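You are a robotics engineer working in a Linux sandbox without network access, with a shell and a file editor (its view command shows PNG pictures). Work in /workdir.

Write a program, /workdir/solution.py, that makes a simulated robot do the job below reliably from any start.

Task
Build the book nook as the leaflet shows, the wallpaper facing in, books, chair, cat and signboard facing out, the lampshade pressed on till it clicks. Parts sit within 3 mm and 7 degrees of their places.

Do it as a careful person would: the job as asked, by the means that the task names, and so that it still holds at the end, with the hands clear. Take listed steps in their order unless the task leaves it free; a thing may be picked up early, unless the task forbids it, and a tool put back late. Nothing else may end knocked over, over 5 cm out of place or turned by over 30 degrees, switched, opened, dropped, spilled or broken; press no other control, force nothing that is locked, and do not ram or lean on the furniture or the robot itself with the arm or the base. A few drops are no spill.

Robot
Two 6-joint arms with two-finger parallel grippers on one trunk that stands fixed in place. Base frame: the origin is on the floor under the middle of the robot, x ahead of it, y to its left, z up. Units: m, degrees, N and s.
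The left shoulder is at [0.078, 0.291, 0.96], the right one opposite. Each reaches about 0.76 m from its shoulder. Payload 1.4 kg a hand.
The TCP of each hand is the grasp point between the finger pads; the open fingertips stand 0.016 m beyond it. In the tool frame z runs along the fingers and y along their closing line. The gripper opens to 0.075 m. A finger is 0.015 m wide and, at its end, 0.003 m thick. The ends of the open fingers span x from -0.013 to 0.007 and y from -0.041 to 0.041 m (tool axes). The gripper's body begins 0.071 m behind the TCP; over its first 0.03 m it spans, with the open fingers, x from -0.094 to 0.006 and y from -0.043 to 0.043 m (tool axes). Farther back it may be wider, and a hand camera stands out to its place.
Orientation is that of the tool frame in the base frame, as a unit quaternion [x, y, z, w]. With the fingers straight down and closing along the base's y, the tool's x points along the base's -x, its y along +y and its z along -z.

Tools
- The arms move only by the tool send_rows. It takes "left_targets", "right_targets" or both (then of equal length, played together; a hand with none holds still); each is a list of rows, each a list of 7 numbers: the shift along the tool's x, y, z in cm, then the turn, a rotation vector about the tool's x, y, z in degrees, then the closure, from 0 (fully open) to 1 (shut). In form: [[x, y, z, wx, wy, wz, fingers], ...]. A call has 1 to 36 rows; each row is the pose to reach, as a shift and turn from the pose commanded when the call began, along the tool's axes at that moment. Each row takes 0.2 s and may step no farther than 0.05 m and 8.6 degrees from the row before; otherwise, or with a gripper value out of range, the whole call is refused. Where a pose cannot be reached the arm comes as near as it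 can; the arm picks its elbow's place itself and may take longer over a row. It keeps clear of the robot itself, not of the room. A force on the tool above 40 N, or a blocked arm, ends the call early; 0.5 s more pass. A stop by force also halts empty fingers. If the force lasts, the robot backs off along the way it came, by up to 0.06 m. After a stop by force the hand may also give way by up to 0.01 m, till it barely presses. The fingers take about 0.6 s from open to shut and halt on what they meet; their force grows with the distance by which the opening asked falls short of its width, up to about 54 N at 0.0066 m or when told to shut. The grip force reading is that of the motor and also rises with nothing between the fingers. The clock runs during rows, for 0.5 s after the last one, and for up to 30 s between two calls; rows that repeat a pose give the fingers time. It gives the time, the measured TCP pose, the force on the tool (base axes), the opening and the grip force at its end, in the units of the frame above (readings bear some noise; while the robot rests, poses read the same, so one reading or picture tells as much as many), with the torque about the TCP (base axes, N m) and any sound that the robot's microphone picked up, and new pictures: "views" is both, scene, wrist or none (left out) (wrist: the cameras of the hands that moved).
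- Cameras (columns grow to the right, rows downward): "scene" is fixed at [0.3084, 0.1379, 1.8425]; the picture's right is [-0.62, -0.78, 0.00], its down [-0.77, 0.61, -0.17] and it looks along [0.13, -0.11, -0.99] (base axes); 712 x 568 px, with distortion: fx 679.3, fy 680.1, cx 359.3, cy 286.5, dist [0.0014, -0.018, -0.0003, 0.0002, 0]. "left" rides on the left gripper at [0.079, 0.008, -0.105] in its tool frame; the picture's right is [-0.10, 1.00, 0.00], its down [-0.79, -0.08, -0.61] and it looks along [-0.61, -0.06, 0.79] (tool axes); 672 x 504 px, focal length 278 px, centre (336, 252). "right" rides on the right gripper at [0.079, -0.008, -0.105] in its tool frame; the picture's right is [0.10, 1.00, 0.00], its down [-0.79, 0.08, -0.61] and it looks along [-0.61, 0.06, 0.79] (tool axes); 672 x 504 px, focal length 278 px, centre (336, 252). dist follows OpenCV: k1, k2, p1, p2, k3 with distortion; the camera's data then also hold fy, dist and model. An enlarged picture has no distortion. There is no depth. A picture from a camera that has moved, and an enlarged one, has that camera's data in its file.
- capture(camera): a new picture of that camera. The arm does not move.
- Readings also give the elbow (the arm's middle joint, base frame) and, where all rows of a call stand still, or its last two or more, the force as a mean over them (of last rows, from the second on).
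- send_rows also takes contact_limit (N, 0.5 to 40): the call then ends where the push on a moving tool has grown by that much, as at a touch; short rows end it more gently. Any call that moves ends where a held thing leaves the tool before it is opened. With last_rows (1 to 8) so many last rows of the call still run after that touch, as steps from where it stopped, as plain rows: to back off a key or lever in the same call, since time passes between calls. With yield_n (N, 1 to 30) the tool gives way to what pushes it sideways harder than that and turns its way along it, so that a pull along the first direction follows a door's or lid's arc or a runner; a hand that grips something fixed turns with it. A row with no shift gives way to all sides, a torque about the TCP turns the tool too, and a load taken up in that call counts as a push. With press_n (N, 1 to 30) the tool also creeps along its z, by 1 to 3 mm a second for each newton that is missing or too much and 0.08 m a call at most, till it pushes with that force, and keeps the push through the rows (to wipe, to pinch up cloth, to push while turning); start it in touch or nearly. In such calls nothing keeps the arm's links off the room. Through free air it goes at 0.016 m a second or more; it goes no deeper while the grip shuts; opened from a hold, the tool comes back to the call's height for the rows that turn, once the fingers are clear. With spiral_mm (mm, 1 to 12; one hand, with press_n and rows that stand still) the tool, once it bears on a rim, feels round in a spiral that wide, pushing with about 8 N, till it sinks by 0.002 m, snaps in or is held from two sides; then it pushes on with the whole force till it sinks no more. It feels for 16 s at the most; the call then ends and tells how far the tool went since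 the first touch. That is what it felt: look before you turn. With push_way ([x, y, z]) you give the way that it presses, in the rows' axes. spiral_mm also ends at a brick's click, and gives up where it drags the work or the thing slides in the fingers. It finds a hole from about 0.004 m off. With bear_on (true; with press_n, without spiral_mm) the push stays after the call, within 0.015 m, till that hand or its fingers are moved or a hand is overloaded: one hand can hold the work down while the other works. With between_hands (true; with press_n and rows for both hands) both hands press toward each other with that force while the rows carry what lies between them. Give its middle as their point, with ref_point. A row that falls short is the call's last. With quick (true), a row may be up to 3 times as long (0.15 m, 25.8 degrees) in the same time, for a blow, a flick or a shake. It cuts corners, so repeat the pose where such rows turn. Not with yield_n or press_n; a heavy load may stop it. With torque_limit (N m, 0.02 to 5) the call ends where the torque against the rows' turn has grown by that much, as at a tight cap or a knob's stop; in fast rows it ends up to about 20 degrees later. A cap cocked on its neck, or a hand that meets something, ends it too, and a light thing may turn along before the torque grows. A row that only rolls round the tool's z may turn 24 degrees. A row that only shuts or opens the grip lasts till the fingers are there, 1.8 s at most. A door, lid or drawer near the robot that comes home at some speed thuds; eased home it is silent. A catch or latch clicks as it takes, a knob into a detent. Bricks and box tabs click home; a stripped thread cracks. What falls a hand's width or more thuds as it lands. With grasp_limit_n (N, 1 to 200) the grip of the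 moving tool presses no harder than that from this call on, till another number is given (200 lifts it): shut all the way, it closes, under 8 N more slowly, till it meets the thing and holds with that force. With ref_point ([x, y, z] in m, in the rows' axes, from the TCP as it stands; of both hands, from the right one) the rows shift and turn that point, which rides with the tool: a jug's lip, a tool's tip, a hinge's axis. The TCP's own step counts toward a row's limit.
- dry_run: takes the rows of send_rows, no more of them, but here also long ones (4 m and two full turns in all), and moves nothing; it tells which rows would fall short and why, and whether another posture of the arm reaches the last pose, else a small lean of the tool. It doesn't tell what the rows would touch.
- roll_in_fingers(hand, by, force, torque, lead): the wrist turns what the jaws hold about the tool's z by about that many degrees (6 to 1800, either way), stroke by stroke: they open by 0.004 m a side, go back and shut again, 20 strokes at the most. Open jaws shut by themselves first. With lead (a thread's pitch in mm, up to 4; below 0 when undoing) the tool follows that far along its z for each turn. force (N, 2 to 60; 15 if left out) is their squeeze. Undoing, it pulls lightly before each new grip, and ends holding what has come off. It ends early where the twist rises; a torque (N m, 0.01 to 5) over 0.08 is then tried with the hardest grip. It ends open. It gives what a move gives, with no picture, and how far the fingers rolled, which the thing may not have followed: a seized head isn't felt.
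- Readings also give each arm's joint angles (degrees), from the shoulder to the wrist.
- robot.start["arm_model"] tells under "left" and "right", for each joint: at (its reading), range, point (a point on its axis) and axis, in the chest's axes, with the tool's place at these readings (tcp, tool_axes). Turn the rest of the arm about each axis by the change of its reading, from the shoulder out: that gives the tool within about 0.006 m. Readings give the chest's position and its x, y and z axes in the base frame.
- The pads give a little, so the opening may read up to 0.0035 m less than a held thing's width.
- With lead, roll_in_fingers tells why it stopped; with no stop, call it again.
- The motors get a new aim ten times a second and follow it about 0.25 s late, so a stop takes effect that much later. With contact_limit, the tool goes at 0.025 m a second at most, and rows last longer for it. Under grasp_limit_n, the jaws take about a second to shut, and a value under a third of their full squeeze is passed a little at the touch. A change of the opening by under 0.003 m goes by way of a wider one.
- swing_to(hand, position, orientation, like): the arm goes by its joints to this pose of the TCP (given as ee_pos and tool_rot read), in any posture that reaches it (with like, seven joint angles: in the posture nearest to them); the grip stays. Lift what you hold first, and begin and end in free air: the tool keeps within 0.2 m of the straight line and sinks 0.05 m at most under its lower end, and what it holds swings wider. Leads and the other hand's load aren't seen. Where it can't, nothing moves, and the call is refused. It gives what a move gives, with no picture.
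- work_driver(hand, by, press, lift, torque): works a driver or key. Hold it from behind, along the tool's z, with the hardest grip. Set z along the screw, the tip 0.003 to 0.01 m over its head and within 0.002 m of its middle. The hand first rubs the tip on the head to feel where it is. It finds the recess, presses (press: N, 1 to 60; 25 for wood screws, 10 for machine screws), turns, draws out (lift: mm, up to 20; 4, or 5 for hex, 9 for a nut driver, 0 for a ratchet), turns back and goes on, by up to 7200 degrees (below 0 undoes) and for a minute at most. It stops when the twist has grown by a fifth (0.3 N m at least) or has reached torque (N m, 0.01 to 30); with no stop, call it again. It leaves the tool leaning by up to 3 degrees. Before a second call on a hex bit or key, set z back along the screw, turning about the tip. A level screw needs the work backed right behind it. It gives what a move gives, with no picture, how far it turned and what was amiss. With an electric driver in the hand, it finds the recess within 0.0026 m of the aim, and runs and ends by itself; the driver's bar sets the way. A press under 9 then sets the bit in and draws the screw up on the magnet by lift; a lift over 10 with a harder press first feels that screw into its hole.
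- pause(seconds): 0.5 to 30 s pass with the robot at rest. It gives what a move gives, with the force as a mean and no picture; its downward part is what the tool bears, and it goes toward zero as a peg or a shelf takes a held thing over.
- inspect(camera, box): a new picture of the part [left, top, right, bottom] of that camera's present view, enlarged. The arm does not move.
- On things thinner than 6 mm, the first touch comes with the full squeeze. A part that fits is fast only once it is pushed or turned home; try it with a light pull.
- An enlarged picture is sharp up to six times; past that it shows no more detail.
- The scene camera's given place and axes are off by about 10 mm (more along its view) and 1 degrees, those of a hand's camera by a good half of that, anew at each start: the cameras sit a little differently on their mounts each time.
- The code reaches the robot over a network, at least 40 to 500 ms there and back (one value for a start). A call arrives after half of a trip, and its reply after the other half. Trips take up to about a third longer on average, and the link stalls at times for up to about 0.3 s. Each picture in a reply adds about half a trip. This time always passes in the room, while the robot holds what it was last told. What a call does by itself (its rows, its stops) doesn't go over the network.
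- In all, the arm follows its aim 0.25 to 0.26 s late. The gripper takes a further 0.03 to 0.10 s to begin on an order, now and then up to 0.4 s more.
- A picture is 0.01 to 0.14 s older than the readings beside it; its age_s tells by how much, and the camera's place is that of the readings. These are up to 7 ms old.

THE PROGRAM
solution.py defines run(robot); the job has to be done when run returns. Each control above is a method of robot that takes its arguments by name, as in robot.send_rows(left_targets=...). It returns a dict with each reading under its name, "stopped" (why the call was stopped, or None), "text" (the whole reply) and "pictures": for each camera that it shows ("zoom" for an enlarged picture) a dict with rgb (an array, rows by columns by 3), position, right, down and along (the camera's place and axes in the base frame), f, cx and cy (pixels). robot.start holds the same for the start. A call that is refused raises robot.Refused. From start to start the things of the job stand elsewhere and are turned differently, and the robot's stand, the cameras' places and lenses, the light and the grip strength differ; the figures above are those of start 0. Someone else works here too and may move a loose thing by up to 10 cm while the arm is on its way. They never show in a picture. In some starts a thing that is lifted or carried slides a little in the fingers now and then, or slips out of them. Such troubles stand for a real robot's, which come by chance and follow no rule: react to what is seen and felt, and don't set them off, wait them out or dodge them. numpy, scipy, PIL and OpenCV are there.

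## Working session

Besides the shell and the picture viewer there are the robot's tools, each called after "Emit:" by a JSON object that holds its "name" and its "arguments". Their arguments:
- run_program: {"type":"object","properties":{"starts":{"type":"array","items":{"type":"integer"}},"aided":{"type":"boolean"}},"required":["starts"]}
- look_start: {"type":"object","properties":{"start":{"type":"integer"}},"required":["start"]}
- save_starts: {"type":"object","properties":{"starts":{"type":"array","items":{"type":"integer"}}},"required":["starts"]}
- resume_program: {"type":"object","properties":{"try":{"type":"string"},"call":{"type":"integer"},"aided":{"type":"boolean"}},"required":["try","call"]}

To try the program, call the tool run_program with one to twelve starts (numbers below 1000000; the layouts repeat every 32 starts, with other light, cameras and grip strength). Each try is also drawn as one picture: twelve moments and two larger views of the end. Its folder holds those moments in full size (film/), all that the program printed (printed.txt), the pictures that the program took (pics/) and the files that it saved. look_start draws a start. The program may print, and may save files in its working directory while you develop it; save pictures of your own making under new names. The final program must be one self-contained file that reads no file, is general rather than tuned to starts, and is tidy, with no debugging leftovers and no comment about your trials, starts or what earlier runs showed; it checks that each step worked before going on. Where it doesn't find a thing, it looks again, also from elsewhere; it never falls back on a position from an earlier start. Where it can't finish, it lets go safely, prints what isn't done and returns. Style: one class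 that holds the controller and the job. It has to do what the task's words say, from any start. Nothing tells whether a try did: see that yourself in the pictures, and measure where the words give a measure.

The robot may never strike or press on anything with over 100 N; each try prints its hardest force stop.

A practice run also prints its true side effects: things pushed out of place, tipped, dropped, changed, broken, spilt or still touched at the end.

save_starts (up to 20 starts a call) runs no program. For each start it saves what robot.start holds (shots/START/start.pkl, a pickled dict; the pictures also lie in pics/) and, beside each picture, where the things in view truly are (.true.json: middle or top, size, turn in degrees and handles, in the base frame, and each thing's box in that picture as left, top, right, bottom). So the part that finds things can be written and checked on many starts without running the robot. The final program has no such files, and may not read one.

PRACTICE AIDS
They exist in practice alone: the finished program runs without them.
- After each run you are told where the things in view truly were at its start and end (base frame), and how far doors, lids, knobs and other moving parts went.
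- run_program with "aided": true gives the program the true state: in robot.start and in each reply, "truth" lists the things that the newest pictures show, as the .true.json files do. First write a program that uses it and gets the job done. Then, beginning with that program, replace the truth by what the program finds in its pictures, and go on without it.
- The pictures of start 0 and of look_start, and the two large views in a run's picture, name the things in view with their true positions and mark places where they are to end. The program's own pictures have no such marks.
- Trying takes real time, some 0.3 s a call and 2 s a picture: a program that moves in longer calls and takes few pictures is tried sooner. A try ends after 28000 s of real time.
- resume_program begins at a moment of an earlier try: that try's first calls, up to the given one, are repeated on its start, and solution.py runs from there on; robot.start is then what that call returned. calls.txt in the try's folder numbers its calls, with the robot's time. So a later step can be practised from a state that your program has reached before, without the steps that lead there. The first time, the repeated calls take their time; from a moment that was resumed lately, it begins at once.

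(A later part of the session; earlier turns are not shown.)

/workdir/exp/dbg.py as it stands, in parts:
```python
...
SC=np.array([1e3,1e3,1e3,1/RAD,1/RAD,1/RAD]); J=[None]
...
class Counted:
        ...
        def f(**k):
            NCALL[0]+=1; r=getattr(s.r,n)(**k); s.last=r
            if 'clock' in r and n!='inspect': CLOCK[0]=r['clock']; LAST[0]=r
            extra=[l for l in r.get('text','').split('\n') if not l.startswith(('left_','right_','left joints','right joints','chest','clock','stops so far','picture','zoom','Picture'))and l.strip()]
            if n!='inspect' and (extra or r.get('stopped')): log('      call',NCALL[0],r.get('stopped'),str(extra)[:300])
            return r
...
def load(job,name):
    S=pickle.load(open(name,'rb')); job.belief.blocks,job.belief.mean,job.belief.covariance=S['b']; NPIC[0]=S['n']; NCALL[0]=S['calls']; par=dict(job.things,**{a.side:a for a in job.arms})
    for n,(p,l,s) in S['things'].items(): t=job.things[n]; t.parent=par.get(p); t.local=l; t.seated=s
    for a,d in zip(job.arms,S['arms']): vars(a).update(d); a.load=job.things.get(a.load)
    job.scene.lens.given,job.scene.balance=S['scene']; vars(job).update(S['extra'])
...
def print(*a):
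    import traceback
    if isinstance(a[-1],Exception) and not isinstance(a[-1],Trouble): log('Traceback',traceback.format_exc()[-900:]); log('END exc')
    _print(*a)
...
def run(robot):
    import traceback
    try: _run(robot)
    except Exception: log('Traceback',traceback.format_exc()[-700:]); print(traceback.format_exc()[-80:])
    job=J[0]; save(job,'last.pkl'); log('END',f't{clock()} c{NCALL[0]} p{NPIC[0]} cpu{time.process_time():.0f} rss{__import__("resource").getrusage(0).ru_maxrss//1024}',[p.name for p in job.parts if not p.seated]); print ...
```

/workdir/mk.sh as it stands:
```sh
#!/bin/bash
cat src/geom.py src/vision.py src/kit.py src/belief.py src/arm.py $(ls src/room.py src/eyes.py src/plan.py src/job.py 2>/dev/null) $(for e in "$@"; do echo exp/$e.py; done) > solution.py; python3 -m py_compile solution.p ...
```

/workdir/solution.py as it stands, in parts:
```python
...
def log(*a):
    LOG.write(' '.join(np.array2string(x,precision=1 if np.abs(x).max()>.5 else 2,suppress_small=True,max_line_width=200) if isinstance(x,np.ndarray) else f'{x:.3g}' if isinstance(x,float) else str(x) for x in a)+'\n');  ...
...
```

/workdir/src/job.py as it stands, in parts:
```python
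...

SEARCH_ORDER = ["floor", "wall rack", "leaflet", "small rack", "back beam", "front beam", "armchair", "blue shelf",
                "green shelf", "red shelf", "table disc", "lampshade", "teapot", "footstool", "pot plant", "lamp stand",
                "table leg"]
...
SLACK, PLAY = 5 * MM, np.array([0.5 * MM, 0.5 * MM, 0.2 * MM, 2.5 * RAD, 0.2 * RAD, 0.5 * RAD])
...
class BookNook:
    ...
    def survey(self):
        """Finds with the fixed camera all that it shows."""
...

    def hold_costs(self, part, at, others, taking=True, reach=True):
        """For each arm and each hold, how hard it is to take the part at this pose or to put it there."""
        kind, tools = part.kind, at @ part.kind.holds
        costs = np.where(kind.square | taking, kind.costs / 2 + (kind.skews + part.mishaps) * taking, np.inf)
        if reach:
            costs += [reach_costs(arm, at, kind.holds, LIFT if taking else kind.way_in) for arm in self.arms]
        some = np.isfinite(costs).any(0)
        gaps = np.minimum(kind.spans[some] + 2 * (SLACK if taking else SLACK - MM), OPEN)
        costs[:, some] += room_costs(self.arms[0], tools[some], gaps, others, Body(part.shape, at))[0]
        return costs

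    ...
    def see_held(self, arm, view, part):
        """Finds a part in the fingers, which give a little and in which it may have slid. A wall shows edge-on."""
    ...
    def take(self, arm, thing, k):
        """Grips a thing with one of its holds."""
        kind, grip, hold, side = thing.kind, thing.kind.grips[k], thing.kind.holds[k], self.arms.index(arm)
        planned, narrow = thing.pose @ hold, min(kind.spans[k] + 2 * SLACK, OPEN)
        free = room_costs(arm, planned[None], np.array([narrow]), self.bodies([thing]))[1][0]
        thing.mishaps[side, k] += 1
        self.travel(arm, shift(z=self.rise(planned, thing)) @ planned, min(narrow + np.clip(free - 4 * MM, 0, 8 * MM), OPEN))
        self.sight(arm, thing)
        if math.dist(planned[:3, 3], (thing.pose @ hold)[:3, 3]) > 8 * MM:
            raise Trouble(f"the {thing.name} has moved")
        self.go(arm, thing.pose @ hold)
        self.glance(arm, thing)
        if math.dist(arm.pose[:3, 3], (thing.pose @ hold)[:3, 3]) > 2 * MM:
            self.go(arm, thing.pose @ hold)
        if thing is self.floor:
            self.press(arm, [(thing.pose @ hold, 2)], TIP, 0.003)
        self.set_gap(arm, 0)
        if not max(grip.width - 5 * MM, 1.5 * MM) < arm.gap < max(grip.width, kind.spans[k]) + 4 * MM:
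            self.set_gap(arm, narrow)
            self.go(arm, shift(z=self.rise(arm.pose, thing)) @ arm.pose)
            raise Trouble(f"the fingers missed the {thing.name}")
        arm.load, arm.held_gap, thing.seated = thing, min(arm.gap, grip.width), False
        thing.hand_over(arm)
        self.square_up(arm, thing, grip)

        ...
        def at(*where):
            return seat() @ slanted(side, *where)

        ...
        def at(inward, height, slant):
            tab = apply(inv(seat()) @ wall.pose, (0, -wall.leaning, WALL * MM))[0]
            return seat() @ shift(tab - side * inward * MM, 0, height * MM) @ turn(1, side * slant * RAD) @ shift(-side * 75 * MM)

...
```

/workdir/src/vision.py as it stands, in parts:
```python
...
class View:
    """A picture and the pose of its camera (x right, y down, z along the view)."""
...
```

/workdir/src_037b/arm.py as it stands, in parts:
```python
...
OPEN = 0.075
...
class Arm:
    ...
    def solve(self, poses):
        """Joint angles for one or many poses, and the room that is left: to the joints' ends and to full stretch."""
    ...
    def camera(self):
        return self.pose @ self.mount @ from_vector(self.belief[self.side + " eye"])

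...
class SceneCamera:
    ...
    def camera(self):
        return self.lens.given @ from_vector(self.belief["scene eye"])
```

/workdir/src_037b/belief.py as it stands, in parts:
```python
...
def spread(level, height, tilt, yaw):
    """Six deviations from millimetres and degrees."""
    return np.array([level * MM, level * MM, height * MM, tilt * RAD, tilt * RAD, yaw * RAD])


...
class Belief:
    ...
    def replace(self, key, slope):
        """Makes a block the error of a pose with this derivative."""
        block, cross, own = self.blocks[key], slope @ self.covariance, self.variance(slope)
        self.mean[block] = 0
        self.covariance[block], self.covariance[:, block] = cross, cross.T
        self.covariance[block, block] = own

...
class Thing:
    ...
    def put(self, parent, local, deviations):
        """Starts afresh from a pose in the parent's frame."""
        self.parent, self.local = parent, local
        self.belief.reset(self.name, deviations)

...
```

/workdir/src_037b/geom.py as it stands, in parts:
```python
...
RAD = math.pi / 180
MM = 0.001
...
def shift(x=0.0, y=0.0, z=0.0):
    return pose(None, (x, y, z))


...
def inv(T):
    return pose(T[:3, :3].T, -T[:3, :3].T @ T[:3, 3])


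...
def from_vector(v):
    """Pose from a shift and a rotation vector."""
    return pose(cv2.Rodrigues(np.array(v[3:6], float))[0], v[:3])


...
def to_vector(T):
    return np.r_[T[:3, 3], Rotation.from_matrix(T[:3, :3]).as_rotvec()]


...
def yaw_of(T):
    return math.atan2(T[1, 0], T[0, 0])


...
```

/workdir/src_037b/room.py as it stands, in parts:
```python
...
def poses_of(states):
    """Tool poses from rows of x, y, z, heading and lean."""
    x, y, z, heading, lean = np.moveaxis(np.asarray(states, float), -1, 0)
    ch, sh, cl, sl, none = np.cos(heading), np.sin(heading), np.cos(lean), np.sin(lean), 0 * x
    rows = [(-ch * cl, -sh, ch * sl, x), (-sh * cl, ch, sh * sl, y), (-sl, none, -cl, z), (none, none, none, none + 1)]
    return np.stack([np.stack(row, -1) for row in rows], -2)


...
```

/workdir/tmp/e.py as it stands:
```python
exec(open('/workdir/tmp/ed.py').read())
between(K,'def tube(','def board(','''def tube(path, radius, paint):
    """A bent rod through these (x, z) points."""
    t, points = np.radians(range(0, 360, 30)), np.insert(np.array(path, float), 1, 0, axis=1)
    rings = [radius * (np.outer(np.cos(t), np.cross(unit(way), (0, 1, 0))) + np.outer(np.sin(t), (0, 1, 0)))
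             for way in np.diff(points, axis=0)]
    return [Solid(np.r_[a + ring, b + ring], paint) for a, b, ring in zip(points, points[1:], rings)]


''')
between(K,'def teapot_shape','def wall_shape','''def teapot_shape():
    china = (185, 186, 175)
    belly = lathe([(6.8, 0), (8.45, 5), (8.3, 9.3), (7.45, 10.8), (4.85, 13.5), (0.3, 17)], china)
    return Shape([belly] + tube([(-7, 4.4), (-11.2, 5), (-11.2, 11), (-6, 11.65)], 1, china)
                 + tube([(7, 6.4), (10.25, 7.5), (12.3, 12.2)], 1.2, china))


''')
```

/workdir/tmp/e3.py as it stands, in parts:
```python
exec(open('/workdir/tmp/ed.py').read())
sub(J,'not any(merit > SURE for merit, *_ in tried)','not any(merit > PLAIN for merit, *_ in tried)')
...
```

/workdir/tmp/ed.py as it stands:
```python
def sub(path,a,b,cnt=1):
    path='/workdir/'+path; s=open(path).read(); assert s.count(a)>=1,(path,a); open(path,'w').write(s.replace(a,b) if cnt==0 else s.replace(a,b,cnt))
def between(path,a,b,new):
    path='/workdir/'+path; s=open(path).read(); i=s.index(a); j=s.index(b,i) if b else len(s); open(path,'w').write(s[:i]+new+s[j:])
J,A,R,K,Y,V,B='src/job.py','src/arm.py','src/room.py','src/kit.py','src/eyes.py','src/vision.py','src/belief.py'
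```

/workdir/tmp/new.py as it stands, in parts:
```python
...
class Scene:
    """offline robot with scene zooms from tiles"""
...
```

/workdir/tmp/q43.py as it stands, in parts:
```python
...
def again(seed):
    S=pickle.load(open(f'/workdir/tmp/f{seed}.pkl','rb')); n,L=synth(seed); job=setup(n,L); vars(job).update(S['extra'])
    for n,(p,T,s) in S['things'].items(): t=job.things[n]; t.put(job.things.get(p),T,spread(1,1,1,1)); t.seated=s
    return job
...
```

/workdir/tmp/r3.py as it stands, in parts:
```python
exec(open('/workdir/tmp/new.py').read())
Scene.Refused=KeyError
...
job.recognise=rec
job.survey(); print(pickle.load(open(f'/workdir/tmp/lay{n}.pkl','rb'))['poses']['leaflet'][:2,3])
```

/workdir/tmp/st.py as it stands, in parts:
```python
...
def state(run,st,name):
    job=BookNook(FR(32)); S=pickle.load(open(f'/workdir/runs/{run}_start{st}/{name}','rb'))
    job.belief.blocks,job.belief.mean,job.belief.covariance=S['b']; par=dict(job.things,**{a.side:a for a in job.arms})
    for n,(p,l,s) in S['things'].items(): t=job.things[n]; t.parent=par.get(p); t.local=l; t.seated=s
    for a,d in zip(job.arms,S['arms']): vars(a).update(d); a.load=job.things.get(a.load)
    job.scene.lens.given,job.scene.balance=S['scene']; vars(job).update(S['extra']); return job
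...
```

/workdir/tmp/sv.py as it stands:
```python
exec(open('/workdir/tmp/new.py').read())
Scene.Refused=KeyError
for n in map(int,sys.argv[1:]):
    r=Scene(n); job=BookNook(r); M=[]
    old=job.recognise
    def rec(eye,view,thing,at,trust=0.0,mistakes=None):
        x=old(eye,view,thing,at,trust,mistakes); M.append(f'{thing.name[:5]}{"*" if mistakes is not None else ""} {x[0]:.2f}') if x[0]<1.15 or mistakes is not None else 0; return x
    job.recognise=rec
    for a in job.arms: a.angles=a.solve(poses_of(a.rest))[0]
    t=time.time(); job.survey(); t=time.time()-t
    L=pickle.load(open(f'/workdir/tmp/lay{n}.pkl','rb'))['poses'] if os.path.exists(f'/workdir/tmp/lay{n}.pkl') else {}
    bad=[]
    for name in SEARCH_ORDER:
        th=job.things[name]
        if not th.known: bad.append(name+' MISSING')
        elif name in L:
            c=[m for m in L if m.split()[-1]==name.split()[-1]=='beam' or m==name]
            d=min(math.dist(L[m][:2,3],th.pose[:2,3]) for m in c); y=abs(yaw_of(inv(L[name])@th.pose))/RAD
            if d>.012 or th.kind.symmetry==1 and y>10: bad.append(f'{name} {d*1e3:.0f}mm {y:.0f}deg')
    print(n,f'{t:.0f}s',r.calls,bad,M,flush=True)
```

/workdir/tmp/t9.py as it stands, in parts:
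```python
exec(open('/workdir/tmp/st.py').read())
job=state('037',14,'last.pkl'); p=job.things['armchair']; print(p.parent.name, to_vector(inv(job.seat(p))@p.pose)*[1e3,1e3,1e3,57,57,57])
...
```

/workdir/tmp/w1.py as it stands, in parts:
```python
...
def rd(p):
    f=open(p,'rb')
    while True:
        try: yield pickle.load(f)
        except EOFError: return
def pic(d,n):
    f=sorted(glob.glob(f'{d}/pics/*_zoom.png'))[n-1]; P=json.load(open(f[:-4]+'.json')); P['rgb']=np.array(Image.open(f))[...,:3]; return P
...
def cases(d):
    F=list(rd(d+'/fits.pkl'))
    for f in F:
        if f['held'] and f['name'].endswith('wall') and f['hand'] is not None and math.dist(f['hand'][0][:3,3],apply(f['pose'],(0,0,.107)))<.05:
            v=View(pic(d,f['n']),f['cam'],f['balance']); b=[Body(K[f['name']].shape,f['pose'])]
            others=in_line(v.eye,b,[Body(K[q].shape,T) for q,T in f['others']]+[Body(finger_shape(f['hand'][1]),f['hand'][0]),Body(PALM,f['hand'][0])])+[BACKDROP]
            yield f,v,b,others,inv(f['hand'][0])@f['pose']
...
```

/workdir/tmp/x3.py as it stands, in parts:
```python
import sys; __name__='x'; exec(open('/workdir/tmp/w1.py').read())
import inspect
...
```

```bash
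cd /workdir && python3 - <<'EOF'
exec(open('/workdir/tmp/ed.py').read())
sub(J,'''    def hold_costs(self, part, at, others, taking=True, reach=True):''','''    def slack(self, part):
        """How far the open fingers keep from a part; less from one that has to come out of the nook again."""
        return 2 * MM if part.parent is self.floor and not part.seated else SLACK

    def hold_costs(self, part, at, others, taking=True, reach=True):''')
sub(J,'2 * (SLACK if taking else SLACK - MM), OPEN)','2 * (self.slack(part) if taking else SLACK - MM), OPEN)')
sub(J,'min(kind.spans[k] + 2 * SLACK, OPEN)','min(kind.spans[k] + 2 * self.slack(thing), OPEN)')
EOF
cat > tmp/t10.py <<'EOF'
__name__='x'; exec(open('/workdir/tmp/w1.py').read()); exec(open('/workdir/tmp/st.py').read())
d='/workdir/runs/037_start14'; F={(f['n'],f['name']):f for f in rd(d+'/fits.pkl')}
for n,dz in ((104,0),(104,-2)):
    job=state('037',14,'last.pkl'); p=job.things['armchair']; arm=job.arms[1]; f=F[n,'armchair']; arm.gap=f['hand'][1]; arm.load=p
    rel=inv(F[103,'armchair']['cam'])@F[103,'armchair']['pose']
    want=inv(f['cam'])@f['pose']@shift(0,.0019,.0032)
    loc=inv(arm.pose)@arm.camera@want@from_vector(np.array([-.3,1.4,-5.1-dz*2,0,0,0])*MM)
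    p.put(arm,loc,spread(.9,.6,.9,.9)); v=View(pic(d,n),arm.camera,f['balance'])
    print(job.see_held(arm,v,p),to_vector(inv(want)@inv(arm.camera)@p.pose)*SC)
EOF
python3 tmp/t10.py; cat tmp/pkg.sh; (time FAST=1 timeout 200 tmp/pkg.sh tmp/dry.py 20) 2>&1 | tail -8 & (timeout 200 python3 tmp/sv.py 32 33 34 35 38 40 41 43 2>&1 | cut -c1-200); wait
```

```text
True [-0.22  0.24  1.06 -0.   -0.04 -0.02]
True [-0.16 -0.29 -0.34  1.13  0.09 -0.12]
#!/bin/bash
# run a python script over numbers on two cores
s=$1; shift; echo "$@" | tr ' ' '\n' | OMP_NUM_THREADS=1 OPENBLAS_NUM_THREADS=1 xargs -P2 -n1 python3 $s
20 ok sim 520s pics 157 cpu 43s 
    front be l l8 c0.2 STOW[0.52 0.46] | back bea l l8 c0.2 STOW[0.43 0.55] | floor l l15 c0.3 SLIDE[0.52 0.08]-80>[0.37 0.07]-92  | armchair r l43 c1.0 STOW[ 0.55 -0.05] | clock wa l l8 c0.2 SLIDE[0.55 0.3 ]-127>[0.49 0.3 ]-82  | window w l l15 c0.4+0.4+0.0 | picture  l l8 c0.3+0.1+0.0 | clock wa l l8 c0.3 SLIDE[0.49 0.3 ]-82>[0.51 0.3 ]-103  | clock wa l l15 c0.3+0.2+0.0 | back bea l l8 c0.0+0.2+1.1 | front be l l8 c0.1+0.2+0.0

real	0m44.345s
user	0m32.974s
sys	0m1.743s
32 20s 18 ['floor 14mm 1deg', 'wall rack 15mm 1deg', 'leaflet 16mm 1deg', 'small rack 14mm 0deg', 'back beam 13mm 7deg', 'front beam 14mm 6deg', 'armchair 13mm 1deg', 'blue shelf 14mm 1deg', 'green sh
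33 22s 26 ['wall rack 12mm 0deg', 'leaflet 518mm 83deg', 'small rack 12mm 0deg', 'blue shelf 9mm 180deg', 'red shelf 9mm 180deg'] ['leafl 1.04']
34 12s 27 ['floor 17mm 0deg', 'wall rack 16mm 0deg', 'leaflet 19mm 0deg', 'small rack 15mm 0deg', 'back beam 17mm 6deg', 'front beam 17mm 5deg', 'armchair 19mm 1deg', 'blue shelf 19mm 179deg', 'green 
35 12s 19 ['leaflet 16mm 2deg', 'small rack 9mm 178deg', 'blue shelf 7mm 178deg', 'lampshade 13mm 2deg', 'teapot 13mm 5deg'] []
38 13s 19 ['floor 13mm 1deg', 'wall rack 18mm 1deg', 'small rack 18mm 1deg', 'back beam 13mm 1deg', 'front beam 13mm 1deg', 'pot plant 13mm 1deg'] []
40 13s 18 ['leaflet 18mm 2deg', 'small rack 5mm 178deg', 'blue shelf 6mm 178deg', 'teapot 15mm 3deg', 'table leg 21mm 1deg'] []
41 16s 24 ['leaflet 14mm 0deg', 'armchair 13mm 1deg', 'blue shelf 13mm 179deg', 'red shelf 12mm 179deg', 'table disc 12mm 0deg', 'lampshade 12mm 0deg', 'footstool 13mm 0deg', 'pot plant 13mm 0deg', 'l
43 14s 23 [] ['leafl 0.99', 'red s 0.61']
```

```bash
cd /workdir && cat > tmp/sv2.py <<'EOF'
import sys
S=sys.argv[1]; exec(open('/workdir/tmp/new.py').read().replace('/src/',f'/{S}/'))
Scene.Refused=KeyError
for n in map(int,sys.argv[2:]):
    r=Scene(n); job=BookNook(r); old=job.recognise; oldfit=job.fit
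    def rec(eye,view,thing,at,trust=0.0,mistakes=None):
        x=old(eye,view,thing,at,trust,mistakes)
        if thing.name=='leaflet': print(S,n,'at',at[:2,3],round(yaw_of(at)/RAD),'->',round(x[0],2),x[1][:2,3],round(yaw_of(x[1])/RAD))
        return x
    job.recognise=rec
    for a in job.arms: a.angles=a.solve(poses_of(a.rest))[0]
    SEARCH_ORDER[:]=SEARCH_ORDER[:3]
    job.survey()
    T=pickle.load(open(f'/workdir/tmp/lay{n}.pkl','rb'))['poses']['leaflet']; print('true',T[:2,3],round(yaw_of(T)/RAD))
EOF
python3 tmp/sv2.py src 33 43 > tmp/o1 & python3 tmp/sv2.py src_037 33 43 > tmp/o2; wait; cat tmp/o1 tmp/o2; grep -h "recognise leaflet" runs/037_start*/log.txt | cut -c1-80 | head -30
```

```text
src 33 at [ 0.61 -0.44] -175 -> 1.04 [ 0.56 -0.46] -179
src 33 at [0.73 0.03] -97 -> 1.44 [0.74 0.04] -97
true [ 0.57 -0.46] 180
src 43 at [0.76 0.17] -94 -> 1.28 [0.77 0.17] -96
src 43 at [ 0.55 -0.3 ] -177 -> 0.99 [ 0.56 -0.3 ] -180
src 43 at [0.77 0.26] -96 -> 1.31 [0.77 0.17] -96
true [0.76 0.17] -95
src_037 33 at [ 0.63 -0.45] -178 -> 1.05 [ 0.54 -0.46] -179
src_037 33 at [ 0.72 -0.45] -179 -> 1.08 [ 0.57 -0.46] -179
src_037 33 at [0.73 0.03] -95 -> 1.43 [0.74 0.04] -97
true [ 0.57 -0.46] 180
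src_037 43 at [0.76 0.17] -93 -> 1.35 [0.77 0.17] -95
true [0.76 0.17] -95
    recognise leaflet 1.4 [693.8 -30.9 740.  -80.1]
    recognise leaflet 1.44 [713.1 109.  740.  -84.6]
    recognise leaflet 1.43 [671.2 218.5 740.  -91.4]
    recognise leaflet 0.526 [ 471.  -375.7  740.   179.4]
    recognise leaflet 0.492 [ 720.3 -377.4  740.   179.7]
    recognise leaflet 1.27 [691.3  58.9 740.  -91.1]
    recognise leaflet 0.647 [716.8 281.  740.  145.7]
    recognise leaflet 0.0463 [831.2 838.6 740.   69.2]
    recognise leaflet 0.0517 [772.6 655.3 740.   66.4]
    recognise leaflet 0.0289 [ 613.7 -284.6  740.    68.7]
    recognise leaflet 0.23 [ 765.7  874.3  740.  -123.6]
    recognise leaflet 1.45 [704.6  80.2 740.  -91.1]
    recognise leaflet 1.44 [757.7 127.8 740.  -93.1]
    recognise leaflet 1.43 [648.6  12.9 740.  -96.5]
    recognise leaflet 1.39 [746.9  59.7 740.  -84.8]
    recognise leaflet 0.622 [ 842.3 -394.8  740.  -179.8]
    recognise leaflet 1.41 [709.5  65.7 740.  -86. ]
    recognise leaflet 1.49 [717.3  21.8 740.  -85.5]
    recognise leaflet 1.52 [760.1 162.  740.  -94.8]
```

```bash
cd /workdir && rm -rf src_037b && cp -r src src_038 && ./mk.sh dbg && python3 -c "import ast;ast.parse(open('solution.py').read())" && python3 -m pyflakes solution.py 2>/dev/null | head; python3 - <<'EOF'
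import os
os.chdir('/tmp'); exec(open('/workdir/solution.py').read())
import pickle
class FR:
    Refused=KeyError; start=pickle.load(open('/workdir/shots/32/start.pkl','rb'))
exec(open('/workdir/tmp/t10.py').read().replace("exec(open('/workdir/tmp/w1.py').read()); exec(open('/workdir/tmp/st.py').read())","""
exec(open('/workdir/tmp/w1.py').read().replace("exec(open('/workdir/tmp/new.py').read())","import glob,json")); Fake=FR; exec(open('/workdir/tmp/st.py').read().replace("exec(open('/workdir/tmp/new.py').read())","").replace('FR(32)','FR()'))""").replace("__name__='x'; ","__name__='x'").replace("print(job.see_held","v.n=1; v.call=1; v.drawn={}; print(job.see_held"))
print(open('/tmp/log.txt').read())
EOF
```

```text
True [-0.22052786  0.23700035  1.05708064 -0.00375245 -0.04155596 -0.02277548]
True [-0.16393009 -0.29237125 -0.33728099  1.13179003  0.08537355 -0.12300245]
      fit p1 r armchair 0.94 n276 d [ 0.1 -1.5  5.5  0.  -0.  -0. ] sd [1.  1.  0.7 0.9 0.9 1. ] 0.1s
      SLID armchair
      fit p1 r armchair 0.98 n273 d [ 0.1 -1.1  1.9  1.2  0.1 -0.1] sd [1.  1.  0.7 0.9 0.9 1. ] 0.1s

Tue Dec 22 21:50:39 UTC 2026
```

Emit:
{"name": "run_program", "arguments": {"starts": [21,22,23,24,25,26,27,28,29,30,31]}}

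```text
start 21: the program ran to its end; ended at 1037 s after 590 calls; force stops 0; side effects: none; picture: runs/038_start21/film.png
truly, at the start (base frame, m): model floor middle [0.452, 0.078, 0.75], turned -89.0 degrees; model bookshelf middle [0.356, -0.282, 0.757], turned 116.0 degrees; model bookshelf middle [0.287, -0.107, 0.757], turned -107.0 degrees; model bookshelf middle [0.348, -0.202, 0.757], turned -66.0 degrees; model armchair middle [0.589, -0.29, 0.761], turned 179.0 degrees; model pot plant middle [0.51, -0.329, 0.752], turned 54.0 degrees; model lamp stand middle [0.514, -0.07, 0.773], turned -34.0 degrees; model footstool middle [0.454, -0.267, 0.747], turned -137.0 degrees; model table leg middle [0.565, -0.11, 0.754], turned 165.0 degrees; model table disc middle [0.505, -0.211, 0.747], turned 136.0 degrees; model teapot middle [0.414, -0.04, 0.748], turned -91.0 degrees; model window wall middle [0.563, 0.285, 0.809], turned -101.0 degrees; model picture wall middle [0.521, 0.293, 0.813], turned -101.0 degrees; model clock wall middle [0.48, 0.301, 0.813], turned -101.0 degrees; model signboard middle [0.377, 0.422, 0.762], turned -82.0 degrees; model railing middle [0.392, 0.317, 0.762], turned -82.0 degrees
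truly, at the end (base frame, m): model floor middle [0.389, 0.089, 0.75], turned -89.0 degrees; model bookshelf middle [0.431, 0.127, 0.772], turned -89.0 degrees; model bookshelf middle [0.431, 0.128, 0.802], turned -89.0 degrees; model bookshelf middle [0.43, 0.128, 0.832], turned -89.0 degrees; model armchair middle [0.403, 0.069, 0.776], turned -89.0 degrees; model pot plant middle [0.43, 0.128, 0.857], turned 100.0 degrees; model lamp stand middle [0.432, 0.033, 0.788], turned -33.0 degrees; model footstool middle [0.362, 0.068, 0.762], turned 29.0 degrees; model table leg middle [0.381, 0.116, 0.769], turned -165.0 degrees; model table disc middle [0.38, 0.116, 0.786], turned 122.0 degrees; model teapot middle [0.381, 0.116, 0.796], turned -89.0 degrees; model window wall middle [0.449, 0.089, 0.81], turned -89.0 degrees; model picture wall middle [0.387, 0.164, 0.814], turned 1.0 degrees; model clock wall middle [0.39, 0.014, 0.815], turned -179.0 degrees; model signboard middle [0.343, 0.088, 0.892], turned -88.0 degrees; model railing middle [0.33, 0.05, 0.763], turned -89.0 degrees
The book nook is built.
seated 19

start 22: the program ran to its end; ended at 987 s after 526 calls; force stops 0; side effects: none; picture: runs/038_start22/film.png
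truly, at the start (base frame, m): model floor middle [0.504, 0.035, 0.75], turned -90.0 degrees; model bookshelf middle [0.427, -0.181, 0.757], turned -167.0 degrees; model bookshelf middle [0.595, -0.194, 0.757], turned 133.0 degrees; model bookshelf middle [0.402, -0.248, 0.757], turned 9.0 degrees; model armchair middle [0.592, -0.096, 0.761], turned 145.0 degrees; model pot plant middle [0.621, 0.063, 0.752], turned 97.0 degrees; model lamp stand middle [0.378, -0.318, 0.773], turned 71.0 degrees; model footstool middle [0.35, -0.174, 0.747], turned -31.0 degrees; model table leg middle [0.445, -0.124, 0.754], turned 116.0 degrees; model table disc middle [0.346, -0.375, 0.747], turned 166.0 degrees; model teapot middle [0.4, -0.118, 0.748], turned -118.0 degrees; model window wall middle [0.531, 0.239, 0.809], turned -88.0 degrees; model picture wall middle [0.489, 0.238, 0.813], turned -88.0 degrees; model clock wall middle [0.447, 0.237, 0.813], turned -88.0 degrees; model signboard middle [0.365, 0.366, 0.762], turned -87.0 degrees; model railing middle [0.371, 0.26, 0.762], turned -87.0 degrees
truly, at the end (base frame, m): model floor middle [0.381, 0.038, 0.75], turned -89.0 degrees; model bookshelf middle [0.424, 0.076, 0.772], turned -89.0 degrees; model bookshelf middle [0.423, 0.076, 0.802], turned -89.0 degrees; model bookshelf middle [0.423, 0.075, 0.832], turned -89.0 degrees; model armchair middle [0.395, 0.018, 0.776], turned -89.0 degrees; model pot plant middle [0.423, 0.075, 0.857], turned 101.0 degrees; model lamp stand middle [0.423, -0.018, 0.788], turned 89.0 degrees; model footstool middle [0.353, 0.018, 0.762], turned -14.0 degrees; model table leg middle [0.373, 0.066, 0.769], turned -123.0 degrees; model table disc middle [0.373, 0.065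, 0.786], turned -27.0 degrees; model teapot middle [0.373, 0.065, 0.796], turned -88.0 degrees; model window wall middle [0.441, 0.039, 0.81], turned -90.0 degrees; model picture wall middle [0.38, 0.113, 0.814], turned 1.0 degrees; model clock wall middle [0.381, -0.037, 0.814], turned -179.0 degrees; model signboard middle [0.335, 0.038, 0.892], turned -90.0 degrees; model railing middle [0.322, 0.0, 0.763], turned -89.0 degrees
The book nook is built.
seated 19

start 23: the program ran to its end; ended at 994 s after 537 calls; force stops 0; side effects: none; picture: runs/038_start23/film.png
truly, at the start (base frame, m): model floor middle [0.47, 0.04, 0.75], turned -97.0 degrees; model bookshelf middle [0.428, -0.197, 0.757], turned -180.0 degrees; model bookshelf middle [0.527, -0.24, 0.757], turned 98.0 degrees; model bookshelf middle [0.294, -0.215, 0.757], turned -136.0 degrees; model armchair middle [0.609, -0.175, 0.761], turned -66.0 degrees; model pot plant middle [0.611, -0.089, 0.752], turned -114.0 degrees; model lamp stand middle [0.355, -0.292, 0.773], turned -55.0 degrees; model footstool middle [0.453, -0.132, 0.747], turned -61.0 degrees; model table leg middle [0.284, -0.043, 0.754], turned 111.0 degrees; model table disc middle [0.317, -0.112, 0.747], turned 119.0 degrees; model teapot middle [0.42, -0.086, 0.748], turned -94.0 degrees; model window wall middle [0.538, 0.288, 0.809], turned -67.0 degrees; model picture wall middle [0.499, 0.272, 0.813], turned -67.0 degrees; model clock wall middle [0.46, 0.256, 0.813], turned -67.0 degrees; model signboard middle [0.318, 0.375, 0.762], turned -82.0 degrees; model railing middle [0.332, 0.27, 0.762], turned -82.0 degrees
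truly, at the end (base frame, m): model floor middle [0.369, 0.044, 0.75], turned -8.0 degrees; model bookshelf middle [0.338, 0.092, 0.772], turned -8.0 degrees; model bookshelf middle [0.338, 0.092, 0.802], turned -8.0 degrees; model bookshelf middle [0.338, 0.093, 0.832], turned -8.0 degrees; model armchair middle [0.392, 0.055, 0.776], turned -8.0 degrees; model pot plant middle [0.338, 0.093, 0.857], turned -78.0 degrees; model lamp stand middle [0.431, 0.078, 0.788], turned -3.0 degrees; model footstool middle [0.385, 0.013, 0.762], turned -159.0 degrees; model table leg middle [0.341, 0.04, 0.769], turned 103.0 degrees; model table disc middle [0.341, 0.041, 0.786], turned -39.0 degrees; model teapot middle [0.342, 0.04, 0.796], turned -9.0 degrees; model window wall middle [0.378, 0.104, 0.81], turned -8.0 degrees; model picture wall middle [0.295, 0.055, 0.814], turned 82.0 degrees; model clock wall middle [0.443, 0.033, 0.814], turned -99.0 degrees; model signboard middle [0.362, -0.001, 0.892], turned -8.0 degrees; model railing middle [0.398, -0.02, 0.763], turned -8.0 degrees
Trouble: there is no free way for the left hand
The book nook is built.
seated 19

start 24: the program ran to its end; ended at 1111 s after 549 calls; force stops 0; side effects: none; picture: runs/038_start24/film.png
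truly, at the start (base frame, m): model floor middle [0.46, 0.065, 0.75], turned -90.0 degrees; model bookshelf middle [0.329, -0.266, 0.757], turned 101.0 degrees; model bookshelf middle [0.584, 0.109, 0.757], turned 37.0 degrees; model bookshelf middle [0.516, -0.112, 0.757], turned -97.0 degrees; model armchair middle [0.423, -0.212, 0.761], turned -152.0 degrees; model pot plant middle [0.517, -0.204, 0.752], turned 116.0 degrees; model lamp stand middle [0.433, -0.116, 0.773], turned 146.0 degrees; model footstool middle [0.603, -0.295, 0.747], turned 140.0 degrees; model table leg middle [0.358, -0.091, 0.754], turned -2.0 degrees; model table disc middle [0.435, -0.064, 0.747], turned -60.0 degrees; model teapot middle [0.575, -0.1, 0.748], turned -140.0 degrees; model window wall middle [0.505, 0.288, 0.809], turned -94.0 degrees; model picture wall middle [0.463, 0.291, 0.813], turned -94.0 degrees; model clock wall middle [0.422, 0.294, 0.813], turned -94.0 degrees; model signboard middle [0.322, 0.367, 0.762], turned -85.0 degrees; model railing middle [0.331, 0.261, 0.762], turned -85.0 degrees
truly, at the end (base frame, m): model floor middle [0.371, 0.048, 0.75], turned -79.0 degrees; model bookshelf middle [0.405, 0.093, 0.772], turned -79.0 degrees; model bookshelf middle [0.405, 0.093, 0.802], turned -79.0 degrees; model bookshelf middle [0.405, 0.093, 0.832], turned -79.0 degrees; model armchair middle [0.388, 0.031, 0.776], turned -79.0 degrees; model pot plant middle [0.405, 0.093, 0.857], turned 142.0 degrees; model lamp stand middle [0.422, 0.001, 0.788], turned 157.0 degrees; model footstool middle [0.347, 0.022, 0.762], turned 121.0 degrees; model table leg middle [0.357, 0.074, 0.769], turned 158.0 degrees; model table disc middle [0.357,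 0.073, 0.786], turned 146.0 degrees; model teapot middle [0.357, 0.073, 0.796], turned -78.0 degrees; model window wall middle [0.429, 0.06, 0.81], turned -79.0 degrees; model picture wall middle [0.356, 0.121, 0.814], turned 11.0 degrees; model clock wall middle [0.385, -0.026, 0.815], turned -169.0 degrees; model signboard middle [0.326, 0.039, 0.893], turned -79.0 degrees; model railing middle [0.319, -0.001, 0.763], turned -79.0 degrees
Trouble: the armchair is not where it was
The book nook is built.
seated 19

start 25: the program ran to its end; ended at 1077 s after 573 calls; force stops 0; side effects: none; picture: runs/038_start25/film.png
truly, at the start (base frame, m): model floor middle [0.483, 0.123, 0.75], turned 72.0 degrees; model bookshelf middle [0.3, -0.138, 0.757], turned 55.0 degrees; model bookshelf middle [0.408, -0.034, 0.757], turned -90.0 degrees; model bookshelf middle [0.558, -0.176, 0.757], turned 97.0 degrees; model armchair middle [0.428, -0.135, 0.761], turned -127.0 degrees; model pot plant middle [0.38, -0.218, 0.752], turned 0.0 degrees; model lamp stand middle [0.484, -0.193, 0.773], turned 58.0 degrees; model footstool middle [0.469, -0.068, 0.747], turned -60.0 degrees; model table leg middle [0.478, -0.018, 0.754], turned -54.0 degrees; model table disc middle [0.685, -0.154, 0.747], turned 176.0 degrees; model teapot middle [0.301, -0.017, 0.748], turned -35.0 degrees; model window wall middle [0.509, 0.346, 0.809], turned -107.0 degrees; model picture wall middle [0.469, 0.359, 0.813], turned -107.0 degrees; model clock wall middle [0.429, 0.371, 0.813], turned -107.0 degrees; model signboard middle [0.323, 0.455, 0.762], turned -88.0 degrees; model railing middle [0.328, 0.349, 0.762], turned -88.0 degrees
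truly, at the end (base frame, m): model floor middle [0.387, 0.105, 0.75], turned 85.0 degrees; model bookshelf middle [0.34, 0.071, 0.772], turned 84.0 degrees; model bookshelf middle [0.34, 0.071, 0.802], turned 85.0 degrees; model bookshelf middle [0.339, 0.071, 0.832], turned 84.0 degrees; model armchair middle [0.375, 0.126, 0.776], turned 84.0 degrees; model pot plant middle [0.34, 0.071, 0.857], turned 38.0 degrees; model lamp stand middle [0.35, 0.164, 0.788], turned 96.0 degrees; model footstool middle [0.416, 0.122, 0.762], turned -21.0 degrees; model table leg middle [0.392, 0.076, 0.769], turned 59.0 degrees; model table disc middle [0.392, 0.076, 0.786], turned -71.0 degrees; model teapot middle [0.392, 0.076, 0.796], turned 84.0 degrees; model window wall middle [0.327, 0.111, 0.81], turned 85.0 degrees; model picture wall middle [0.38, 0.03, 0.814], turned 175.0 degrees; model clock wall middle [0.394, 0.179, 0.814], turned -6.0 degrees; model signboard middle [0.432, 0.1, 0.892], turned 85.0 degrees; model railing middle [0.45, 0.137, 0.763], turned 85.0 degrees
The book nook is built.
seated 19

start 26: the program ran to its end; ended at 956 s after 528 calls; force stops 0; side effects: none; picture: runs/038_start26/film.png
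truly, at the start (base frame, m): model floor middle [0.452, 0.07, 0.75], turned -92.0 degrees; model bookshelf middle [0.517, -0.152, 0.757], turned -122.0 degrees; model bookshelf middle [0.453, -0.073, 0.757], turned -100.0 degrees; model bookshelf middle [0.658, -0.225, 0.757], turned -116.0 degrees; model armchair middle [0.565, 0.103, 0.761], turned 15.0 degrees; model pot plant middle [0.306, -0.24, 0.752], turned 82.0 degrees; model lamp stand middle [0.302, -0.147, 0.773], turned -120.0 degrees; model footstool middle [0.365, -0.209, 0.747], turned -84.0 degrees; model table leg middle [0.295, -0.199, 0.754], turned -24.0 degrees; model table disc middle [0.403, -0.143, 0.747], turned -155.0 degrees; model teapot middle [0.534, -0.063, 0.748], turned -97.0 degrees; model window wall middle [0.487, 0.259, 0.809], turned -87.0 degrees; model picture wall middle [0.445, 0.257, 0.813], turned -87.0 degrees; model clock wall middle [0.403, 0.254, 0.813], turned -87.0 degrees; model signboard middle [0.328, 0.379, 0.762], turned -91.0 degrees; model railing middle [0.325, 0.273, 0.762], turned -91.0 degrees
truly, at the end (base frame, m): model floor middle [0.392, 0.058, 0.75], turned -92.0 degrees; model bookshelf middle [0.436, 0.094, 0.772], turned -92.0 degrees; model bookshelf middle [0.436, 0.095, 0.802], turned -92.0 degrees; model bookshelf middle [0.436, 0.095, 0.832], turned -92.0 degrees; model armchair middle [0.406, 0.037, 0.776], turned -92.0 degrees; model pot plant middle [0.435, 0.095, 0.857], turned 62.0 degrees; model lamp stand middle [0.432, 0.001, 0.788], turned -125.0 degrees; model footstool middle [0.363, 0.039, 0.762], turned 62.0 degrees; model table leg middle [0.385, 0.087, 0.769], turned 108.0 degrees; model table disc middle [0.385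, 0.087, 0.786], turned -39.0 degrees; model teapot middle [0.384, 0.087, 0.796], turned -91.0 degrees; model window wall middle [0.452, 0.056, 0.81], turned -92.0 degrees; model picture wall middle [0.394, 0.133, 0.814], turned -2.0 degrees; model clock wall middle [0.389, -0.017, 0.814], turned 178.0 degrees; model signboard middle [0.346, 0.061, 0.892], turned -92.0 degrees; model railing middle [0.331, 0.023, 0.763], turned -92.0 degrees
The book nook is built.
seated 19

start 27: the program ran to its end; ended at 1553 s after 675 calls; force stops 0; side effects: none; picture: runs/038_start27/film.png
truly, at the start (base frame, m): model floor middle [0.531, 0.046, 0.75], turned -90.0 degrees; model bookshelf middle [0.405, -0.087, 0.757], turned 136.0 degrees; model bookshelf middle [0.337, -0.193, 0.757], turned 34.0 degrees; model bookshelf middle [0.639, 0.078, 0.757], turned 87.0 degrees; model armchair middle [0.507, -0.098, 0.761], turned 77.0 degrees; model pot plant middle [0.575, -0.18, 0.752], turned 2.0 degrees; model lamp stand middle [0.608, -0.124, 0.773], turned 180.0 degrees; model footstool middle [0.396, -0.151, 0.747], turned 52.0 degrees; model table leg middle [0.605, -0.327, 0.754], turned 137.0 degrees; model table disc middle [0.415, -0.249, 0.747], turned 70.0 degrees; model teapot middle [0.451, -0.306, 0.748], turned -126.0 degrees; model window wall middle [0.622, 0.265, 0.809], turned -87.0 degrees; model picture wall middle [0.58, 0.263, 0.813], turned -87.0 degrees; model clock wall middle [0.538, 0.26, 0.813], turned -87.0 degrees; model signboard middle [0.441, 0.415, 0.762], turned -110.0 degrees; model railing middle [0.405, 0.315, 0.762], turned -110.0 degrees
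truly, at the end (base frame, m): model floor middle [0.369, 0.05, 0.75], turned 92.0 degrees; model bookshelf middle [0.328, 0.01, 0.772], turned 92.0 degrees; model bookshelf middle [0.328, 0.01, 0.802], turned 92.0 degrees; model bookshelf middle [0.327, 0.01, 0.832], turned 92.0 degrees; model armchair middle [0.354, 0.069, 0.776], turned 92.0 degrees; model pot plant middle [0.327, 0.01, 0.857], turned 3.0 degrees; model lamp stand middle [0.325, 0.104, 0.788], turned -135.0 degrees; model footstool middle [0.396, 0.07, 0.762], turned 23.0 degrees; model table leg middle [0.377, 0.022, 0.769], turned -114.0 degrees; model table disc middle [0.377, 0.022, 0.786], turned 41.0 degrees; model teapot middle [0.377, 0.022, 0.796], turned 179.0 degrees; model window wall middle [0.622, 0.265, 0.809], turned -87.0 degrees; model picture wall middle [0.58, 0.263, 0.813], turned -87.0 degrees; model clock wall middle [0.538, 0.26, 0.813], turned -87.0 degrees; model signboard middle [0.441, 0.415, 0.762], turned -110.0 degrees; model railing middle [0.405, 0.315, 0.762], turned -110.0 degrees
Trouble: the floor is not where it was
Trouble: the teapot is not in its seat
Trouble: the teapot cannot be found
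Trouble: the teapot cannot be found
Trouble: the teapot is not where it was
Trouble: the teapot cannot be found
Trouble: the teapot is not where it was
Trouble: the teapot is not where it was
Trouble: the teapot is not where it was
Trouble: the teapot cannot be found
Not done: teapot, railing, cat, window wall, picture wall, clock wall, back beam, front beam, signboard.
seated 10

start 28: the program ran to its end; ended at 1139 s after 625 calls; force stops 0; side effects: none; picture: runs/038_start28/film.png
truly, at the start (base frame, m): model floor middle [0.538, 0.115, 0.75], turned -93.0 degrees; model bookshelf middle [0.518, -0.054, 0.757], turned -72.0 degrees; model bookshelf middle [0.478, -0.128, 0.757], turned 176.0 degrees; model bookshelf middle [0.331, -0.197, 0.757], turned -118.0 degrees; model armchair middle [0.581, -0.057, 0.761], turned -163.0 degrees; model pot plant middle [0.366, -0.131, 0.752], turned -59.0 degrees; model lamp stand middle [0.61, -0.003, 0.773], turned 85.0 degrees; model footstool middle [0.465, -0.182, 0.747], turned 45.0 degrees; model table leg middle [0.583, -0.236, 0.754], turned -110.0 degrees; model table disc middle [0.551, -0.158, 0.747], turned -64.0 degrees; model teapot middle [0.416, -0.173, 0.748], turned 136.0 degrees; model window wall middle [0.619, 0.332, 0.809], turned -95.0 degrees; model picture wall middle [0.577, 0.336, 0.813], turned -95.0 degrees; model clock wall middle [0.535, 0.34, 0.813], turned -95.0 degrees; model signboard middle [0.406, 0.455, 0.762], turned -103.0 degrees; model railing middle [0.382, 0.352, 0.762], turned -103.0 degrees
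truly, at the end (base frame, m): model floor middle [0.383, 0.056, 0.75], turned 176.0 degrees; model bookshelf middle [0.418, 0.01, 0.772], turned 176.0 degrees; model bookshelf middle [0.417, 0.01, 0.802], turned 177.0 degrees; model bookshelf middle [0.417, 0.011, 0.832], turned 176.0 degrees; model armchair middle [0.362, 0.043, 0.776], turned 176.0 degrees; model pot plant middle [0.416, 0.011, 0.857], turned -51.0 degrees; model lamp stand middle [0.325, 0.017, 0.788], turned 110.0 degrees; model footstool middle [0.365, 0.085, 0.762], turned 100.0 degrees; model table leg middle [0.411, 0.061, 0.769], turned 124.0 degrees; model table disc middle [0.411, 0.061, 0.786], turned 155.0 degrees; model teapot middle [0.411, 0.062, 0.796], turned 176.0 degrees; model window wall middle [0.379, -0.004, 0.81], turned 176.0 degrees; model picture wall middle [0.458, 0.051, 0.814], turned -93.0 degrees; model clock wall middle [0.308, 0.061, 0.814], turned 86.0 degrees; model signboard middle [0.386, 0.102, 0.892], turned 176.0 degrees; model railing middle [0.348, 0.118, 0.763], turned 176.0 degrees
The book nook is built.
seated 19

start 29: the program ran to its end; ended at 1460 s after 567 calls; force stops 0; side effects: none; picture: runs/038_start29/film.png
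truly, at the start (base frame, m): model floor middle [0.451, 0.069, 0.75], turned -90.0 degrees; model bookshelf middle [0.546, -0.174, 0.757], turned 101.0 degrees; model bookshelf middle [0.471, -0.247, 0.757], turned 179.0 degrees; model bookshelf middle [0.413, -0.138, 0.757], turned -5.0 degrees; model armchair middle [0.484, -0.189, 0.761], turned -7.0 degrees; model pot plant middle [0.492, -0.063, 0.752], turned 142.0 degrees; model lamp stand middle [0.292, -0.118, 0.773], turned -110.0 degrees; model footstool middle [0.567, -0.002, 0.747], turned -166.0 degrees; model table leg middle [0.558, 0.075, 0.754], turned 52.0 degrees; model table disc middle [0.326, -0.247, 0.747], turned -5.0 degrees; model teapot middle [0.441, -0.292, 0.748], turned -70.0 degrees; model window wall middle [0.521, 0.282, 0.809], turned -111.0 degrees; model picture wall middle [0.481, 0.297, 0.813], turned -111.0 degrees; model clock wall middle [0.442, 0.312, 0.813], turned -111.0 degrees; model signboard middle [0.335, 0.397, 0.762], turned -87.0 degrees; model railing middle [0.34, 0.291, 0.762], turned -87.0 degrees
truly, at the end (base frame, m): model floor middle [0.375, 0.068, 0.75], turned -155.0 degrees; model bookshelf middle [0.427, 0.045, 0.772], turned -155.0 degrees; model bookshelf middle [0.427, 0.045, 0.802], turned -155.0 degrees; model bookshelf middle [0.426, 0.044, 0.832], turned -155.0 degrees; model armchair middle [0.363, 0.046, 0.776], turned -155.0 degrees; model pot plant middle [0.426, 0.044, 0.857], turned 153.0 degrees; model lamp stand middle [0.342, 0.006, 0.788], turned -98.0 degrees; model footstool middle [0.345, 0.085, 0.762], turned -157.0 degrees; model table leg middle [0.397, 0.087, 0.769], turned 48.0 degrees; model table disc middle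 [0.397, 0.086, 0.786], turned -9.0 degrees; model teapot middle [0.397, 0.086, 0.796], turned -154.0 degrees; model window wall middle [0.4, 0.013, 0.81], turned -155.0 degrees; model picture wall middle [0.443, 0.099, 0.814], turned -64.0 degrees; model clock wall middle [0.303, 0.034, 0.815], turned 115.0 degrees; model signboard middle [0.334, 0.397, 0.762], turned -88.0 degrees; model railing middle [0.314, 0.106, 0.763], turned -154.0 degrees
Trouble: the back beam is not in its seat
Trouble: the back beam cannot be found
Trouble: the back beam cannot be found
Trouble: the back beam is out of reach
Trouble: the back beam is out of reach
Trouble: the back beam is out of reach
Trouble: the back beam is out of reach
Trouble: the back beam is out of reach
Trouble: the back beam is out of reach
Not done: back beam, front beam, signboard.
seated 16

start 30: the program ran to its end; ended at 945 s after 516 calls; force stops 0; side effects: none; picture: runs/038_start30/film.png
truly, at the start (base frame, m): model floor middle [0.498, 0.069, 0.75], turned -60.0 degrees; model bookshelf middle [0.354, -0.288, 0.757], turned 79.0 degrees; model bookshelf middle [0.57, -0.099, 0.757], turned 160.0 degrees; model bookshelf middle [0.37, -0.096, 0.757], turned 64.0 degrees; model armchair middle [0.392, -0.174, 0.761], turned 2.0 degrees; model pot plant middle [0.426, -0.069, 0.752], turned -126.0 degrees; model lamp stand middle [0.487, -0.115, 0.773], turned -157.0 degrees; model footstool middle [0.624, -0.178, 0.747], turned -27.0 degrees; model table leg middle [0.623, -0.225, 0.754], turned -119.0 degrees; model table disc middle [0.296, -0.068, 0.747], turned 42.0 degrees; model teapot middle [0.292, -0.231, 0.748], turned -123.0 degrees; model window wall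 middle [0.542, 0.278, 0.809], turned -117.0 degrees; model picture wall middle [0.505, 0.297, 0.813], turned -117.0 degrees; model clock wall middle [0.467, 0.316, 0.813], turned -117.0 degrees; model signboard middle [0.314, 0.381, 0.762], turned -78.0 degrees; model railing middle [0.335, 0.277, 0.762], turned -78.0 degrees
truly, at the end (base frame, m): model floor middle [0.373, 0.066, 0.75], turned -72.0 degrees; model bookshelf middle [0.401, 0.116, 0.772], turned -72.0 degrees; model bookshelf middle [0.401, 0.116, 0.802], turned -72.0 degrees; model bookshelf middle [0.401, 0.116, 0.832], turned -72.0 degrees; model armchair middle [0.392, 0.052, 0.776], turned -72.0 degrees; model pot plant middle [0.401, 0.116, 0.857], turned -123.0 degrees; model lamp stand middle [0.43, 0.026, 0.788], turned -139.0 degrees; model footstool middle [0.352, 0.038, 0.762], turned -8.0 degrees; model table disc middle [0.356, 0.09, 0.786], turned 165.0 degrees; model teapot middle [0.355, 0.09, 0.796], turned -72.0 degrees; model window wall middle [0.429, 0.085, 0.81], turned -72.0 degrees; model picture wall middle [0.349, 0.138, 0.814], turned 18.0 degrees; model clock wall middle [0.395, -0.005, 0.814], turned -162.0 degrees; model signboard middle [0.329, 0.053, 0.892], turned -72.0 degrees; model railing middle [0.327, 0.012, 0.763], turned -72.0 degrees; model cat middle [0.313, 0.1, 0.771], turned -73.0 degrees
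Trouble: the green shelf is not where it was
The book nook is built.
seated 19

start 31: the program ran to its end; ended at 868 s after 503 calls; force stops 0; side effects: none; picture: runs/038_start31/film.png
truly, at the start (base frame, m): model floor middle [0.561, 0.065, 0.75], turned -91.0 degrees; model bookshelf middle [0.385, -0.136, 0.757], turned -102.0 degrees; model bookshelf middle [0.524, -0.27, 0.757], turned 70.0 degrees; model bookshelf middle [0.477, -0.227, 0.757], turned 84.0 degrees; model armchair middle [0.64, -0.313, 0.761], turned -47.0 degrees; model pot plant middle [0.392, -0.256, 0.752], turned -142.0 degrees; model lamp stand middle [0.638, -0.147, 0.773], turned -104.0 degrees; model footstool middle [0.454, -0.123, 0.747], turned 131.0 degrees; model table leg middle [0.42, -0.066, 0.754], turned 10.0 degrees; model table disc middle [0.53, -0.079, 0.747], turned 11.0 degrees; model teapot middle [0.538, -0.172, 0.748], turned -101.0 degrees; model window wall middle [0.606, 0.296, 0.809], turned -66.0 degrees; model picture wall middle [0.568, 0.278, 0.813], turned -66.0 degrees; model clock wall middle [0.53, 0.261, 0.813], turned -66.0 degrees; model signboard middle [0.427, 0.387, 0.762], turned -94.0 degrees; model railing middle [0.42, 0.281, 0.762], turned -94.0 degrees
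truly, at the end (base frame, m): model floor middle [0.431, 0.049, 0.75], turned -3.0 degrees; model bookshelf middle [0.396, 0.093, 0.772], turned -3.0 degrees; model bookshelf middle [0.396, 0.093, 0.802], turned -3.0 degrees; model bookshelf middle [0.396, 0.093, 0.832], turned -3.0 degrees; model armchair middle [0.452, 0.061, 0.776], turned -3.0 degrees; model pot plant middle [0.396, 0.093, 0.857], turned -102.0 degrees; model lamp stand middle [0.489, 0.088, 0.788], turned -48.0 degrees; model footstool middle [0.45, 0.02, 0.762], turned 38.0 degrees; model table leg middle [0.403, 0.042, 0.769], turned -84.0 degrees; model table disc middle [0.403, 0.042, 0.786], turned 36.0 degrees; model teapot middle [0.403, 0.042, 0.796], turned -4.0 degrees; model window wall middle [0.435, 0.109, 0.81], turned -3.0 degrees; model picture wall middle [0.357, 0.052, 0.814], turned 87.0 degrees; model clock wall middle [0.506, 0.045, 0.815], turned -93.0 degrees; model signboard middle [0.429, 0.003, 0.892], turned -3.0 degrees; model railing middle [0.466, -0.013, 0.763], turned -3.0 degrees
The book nook is built.
seated 19
```

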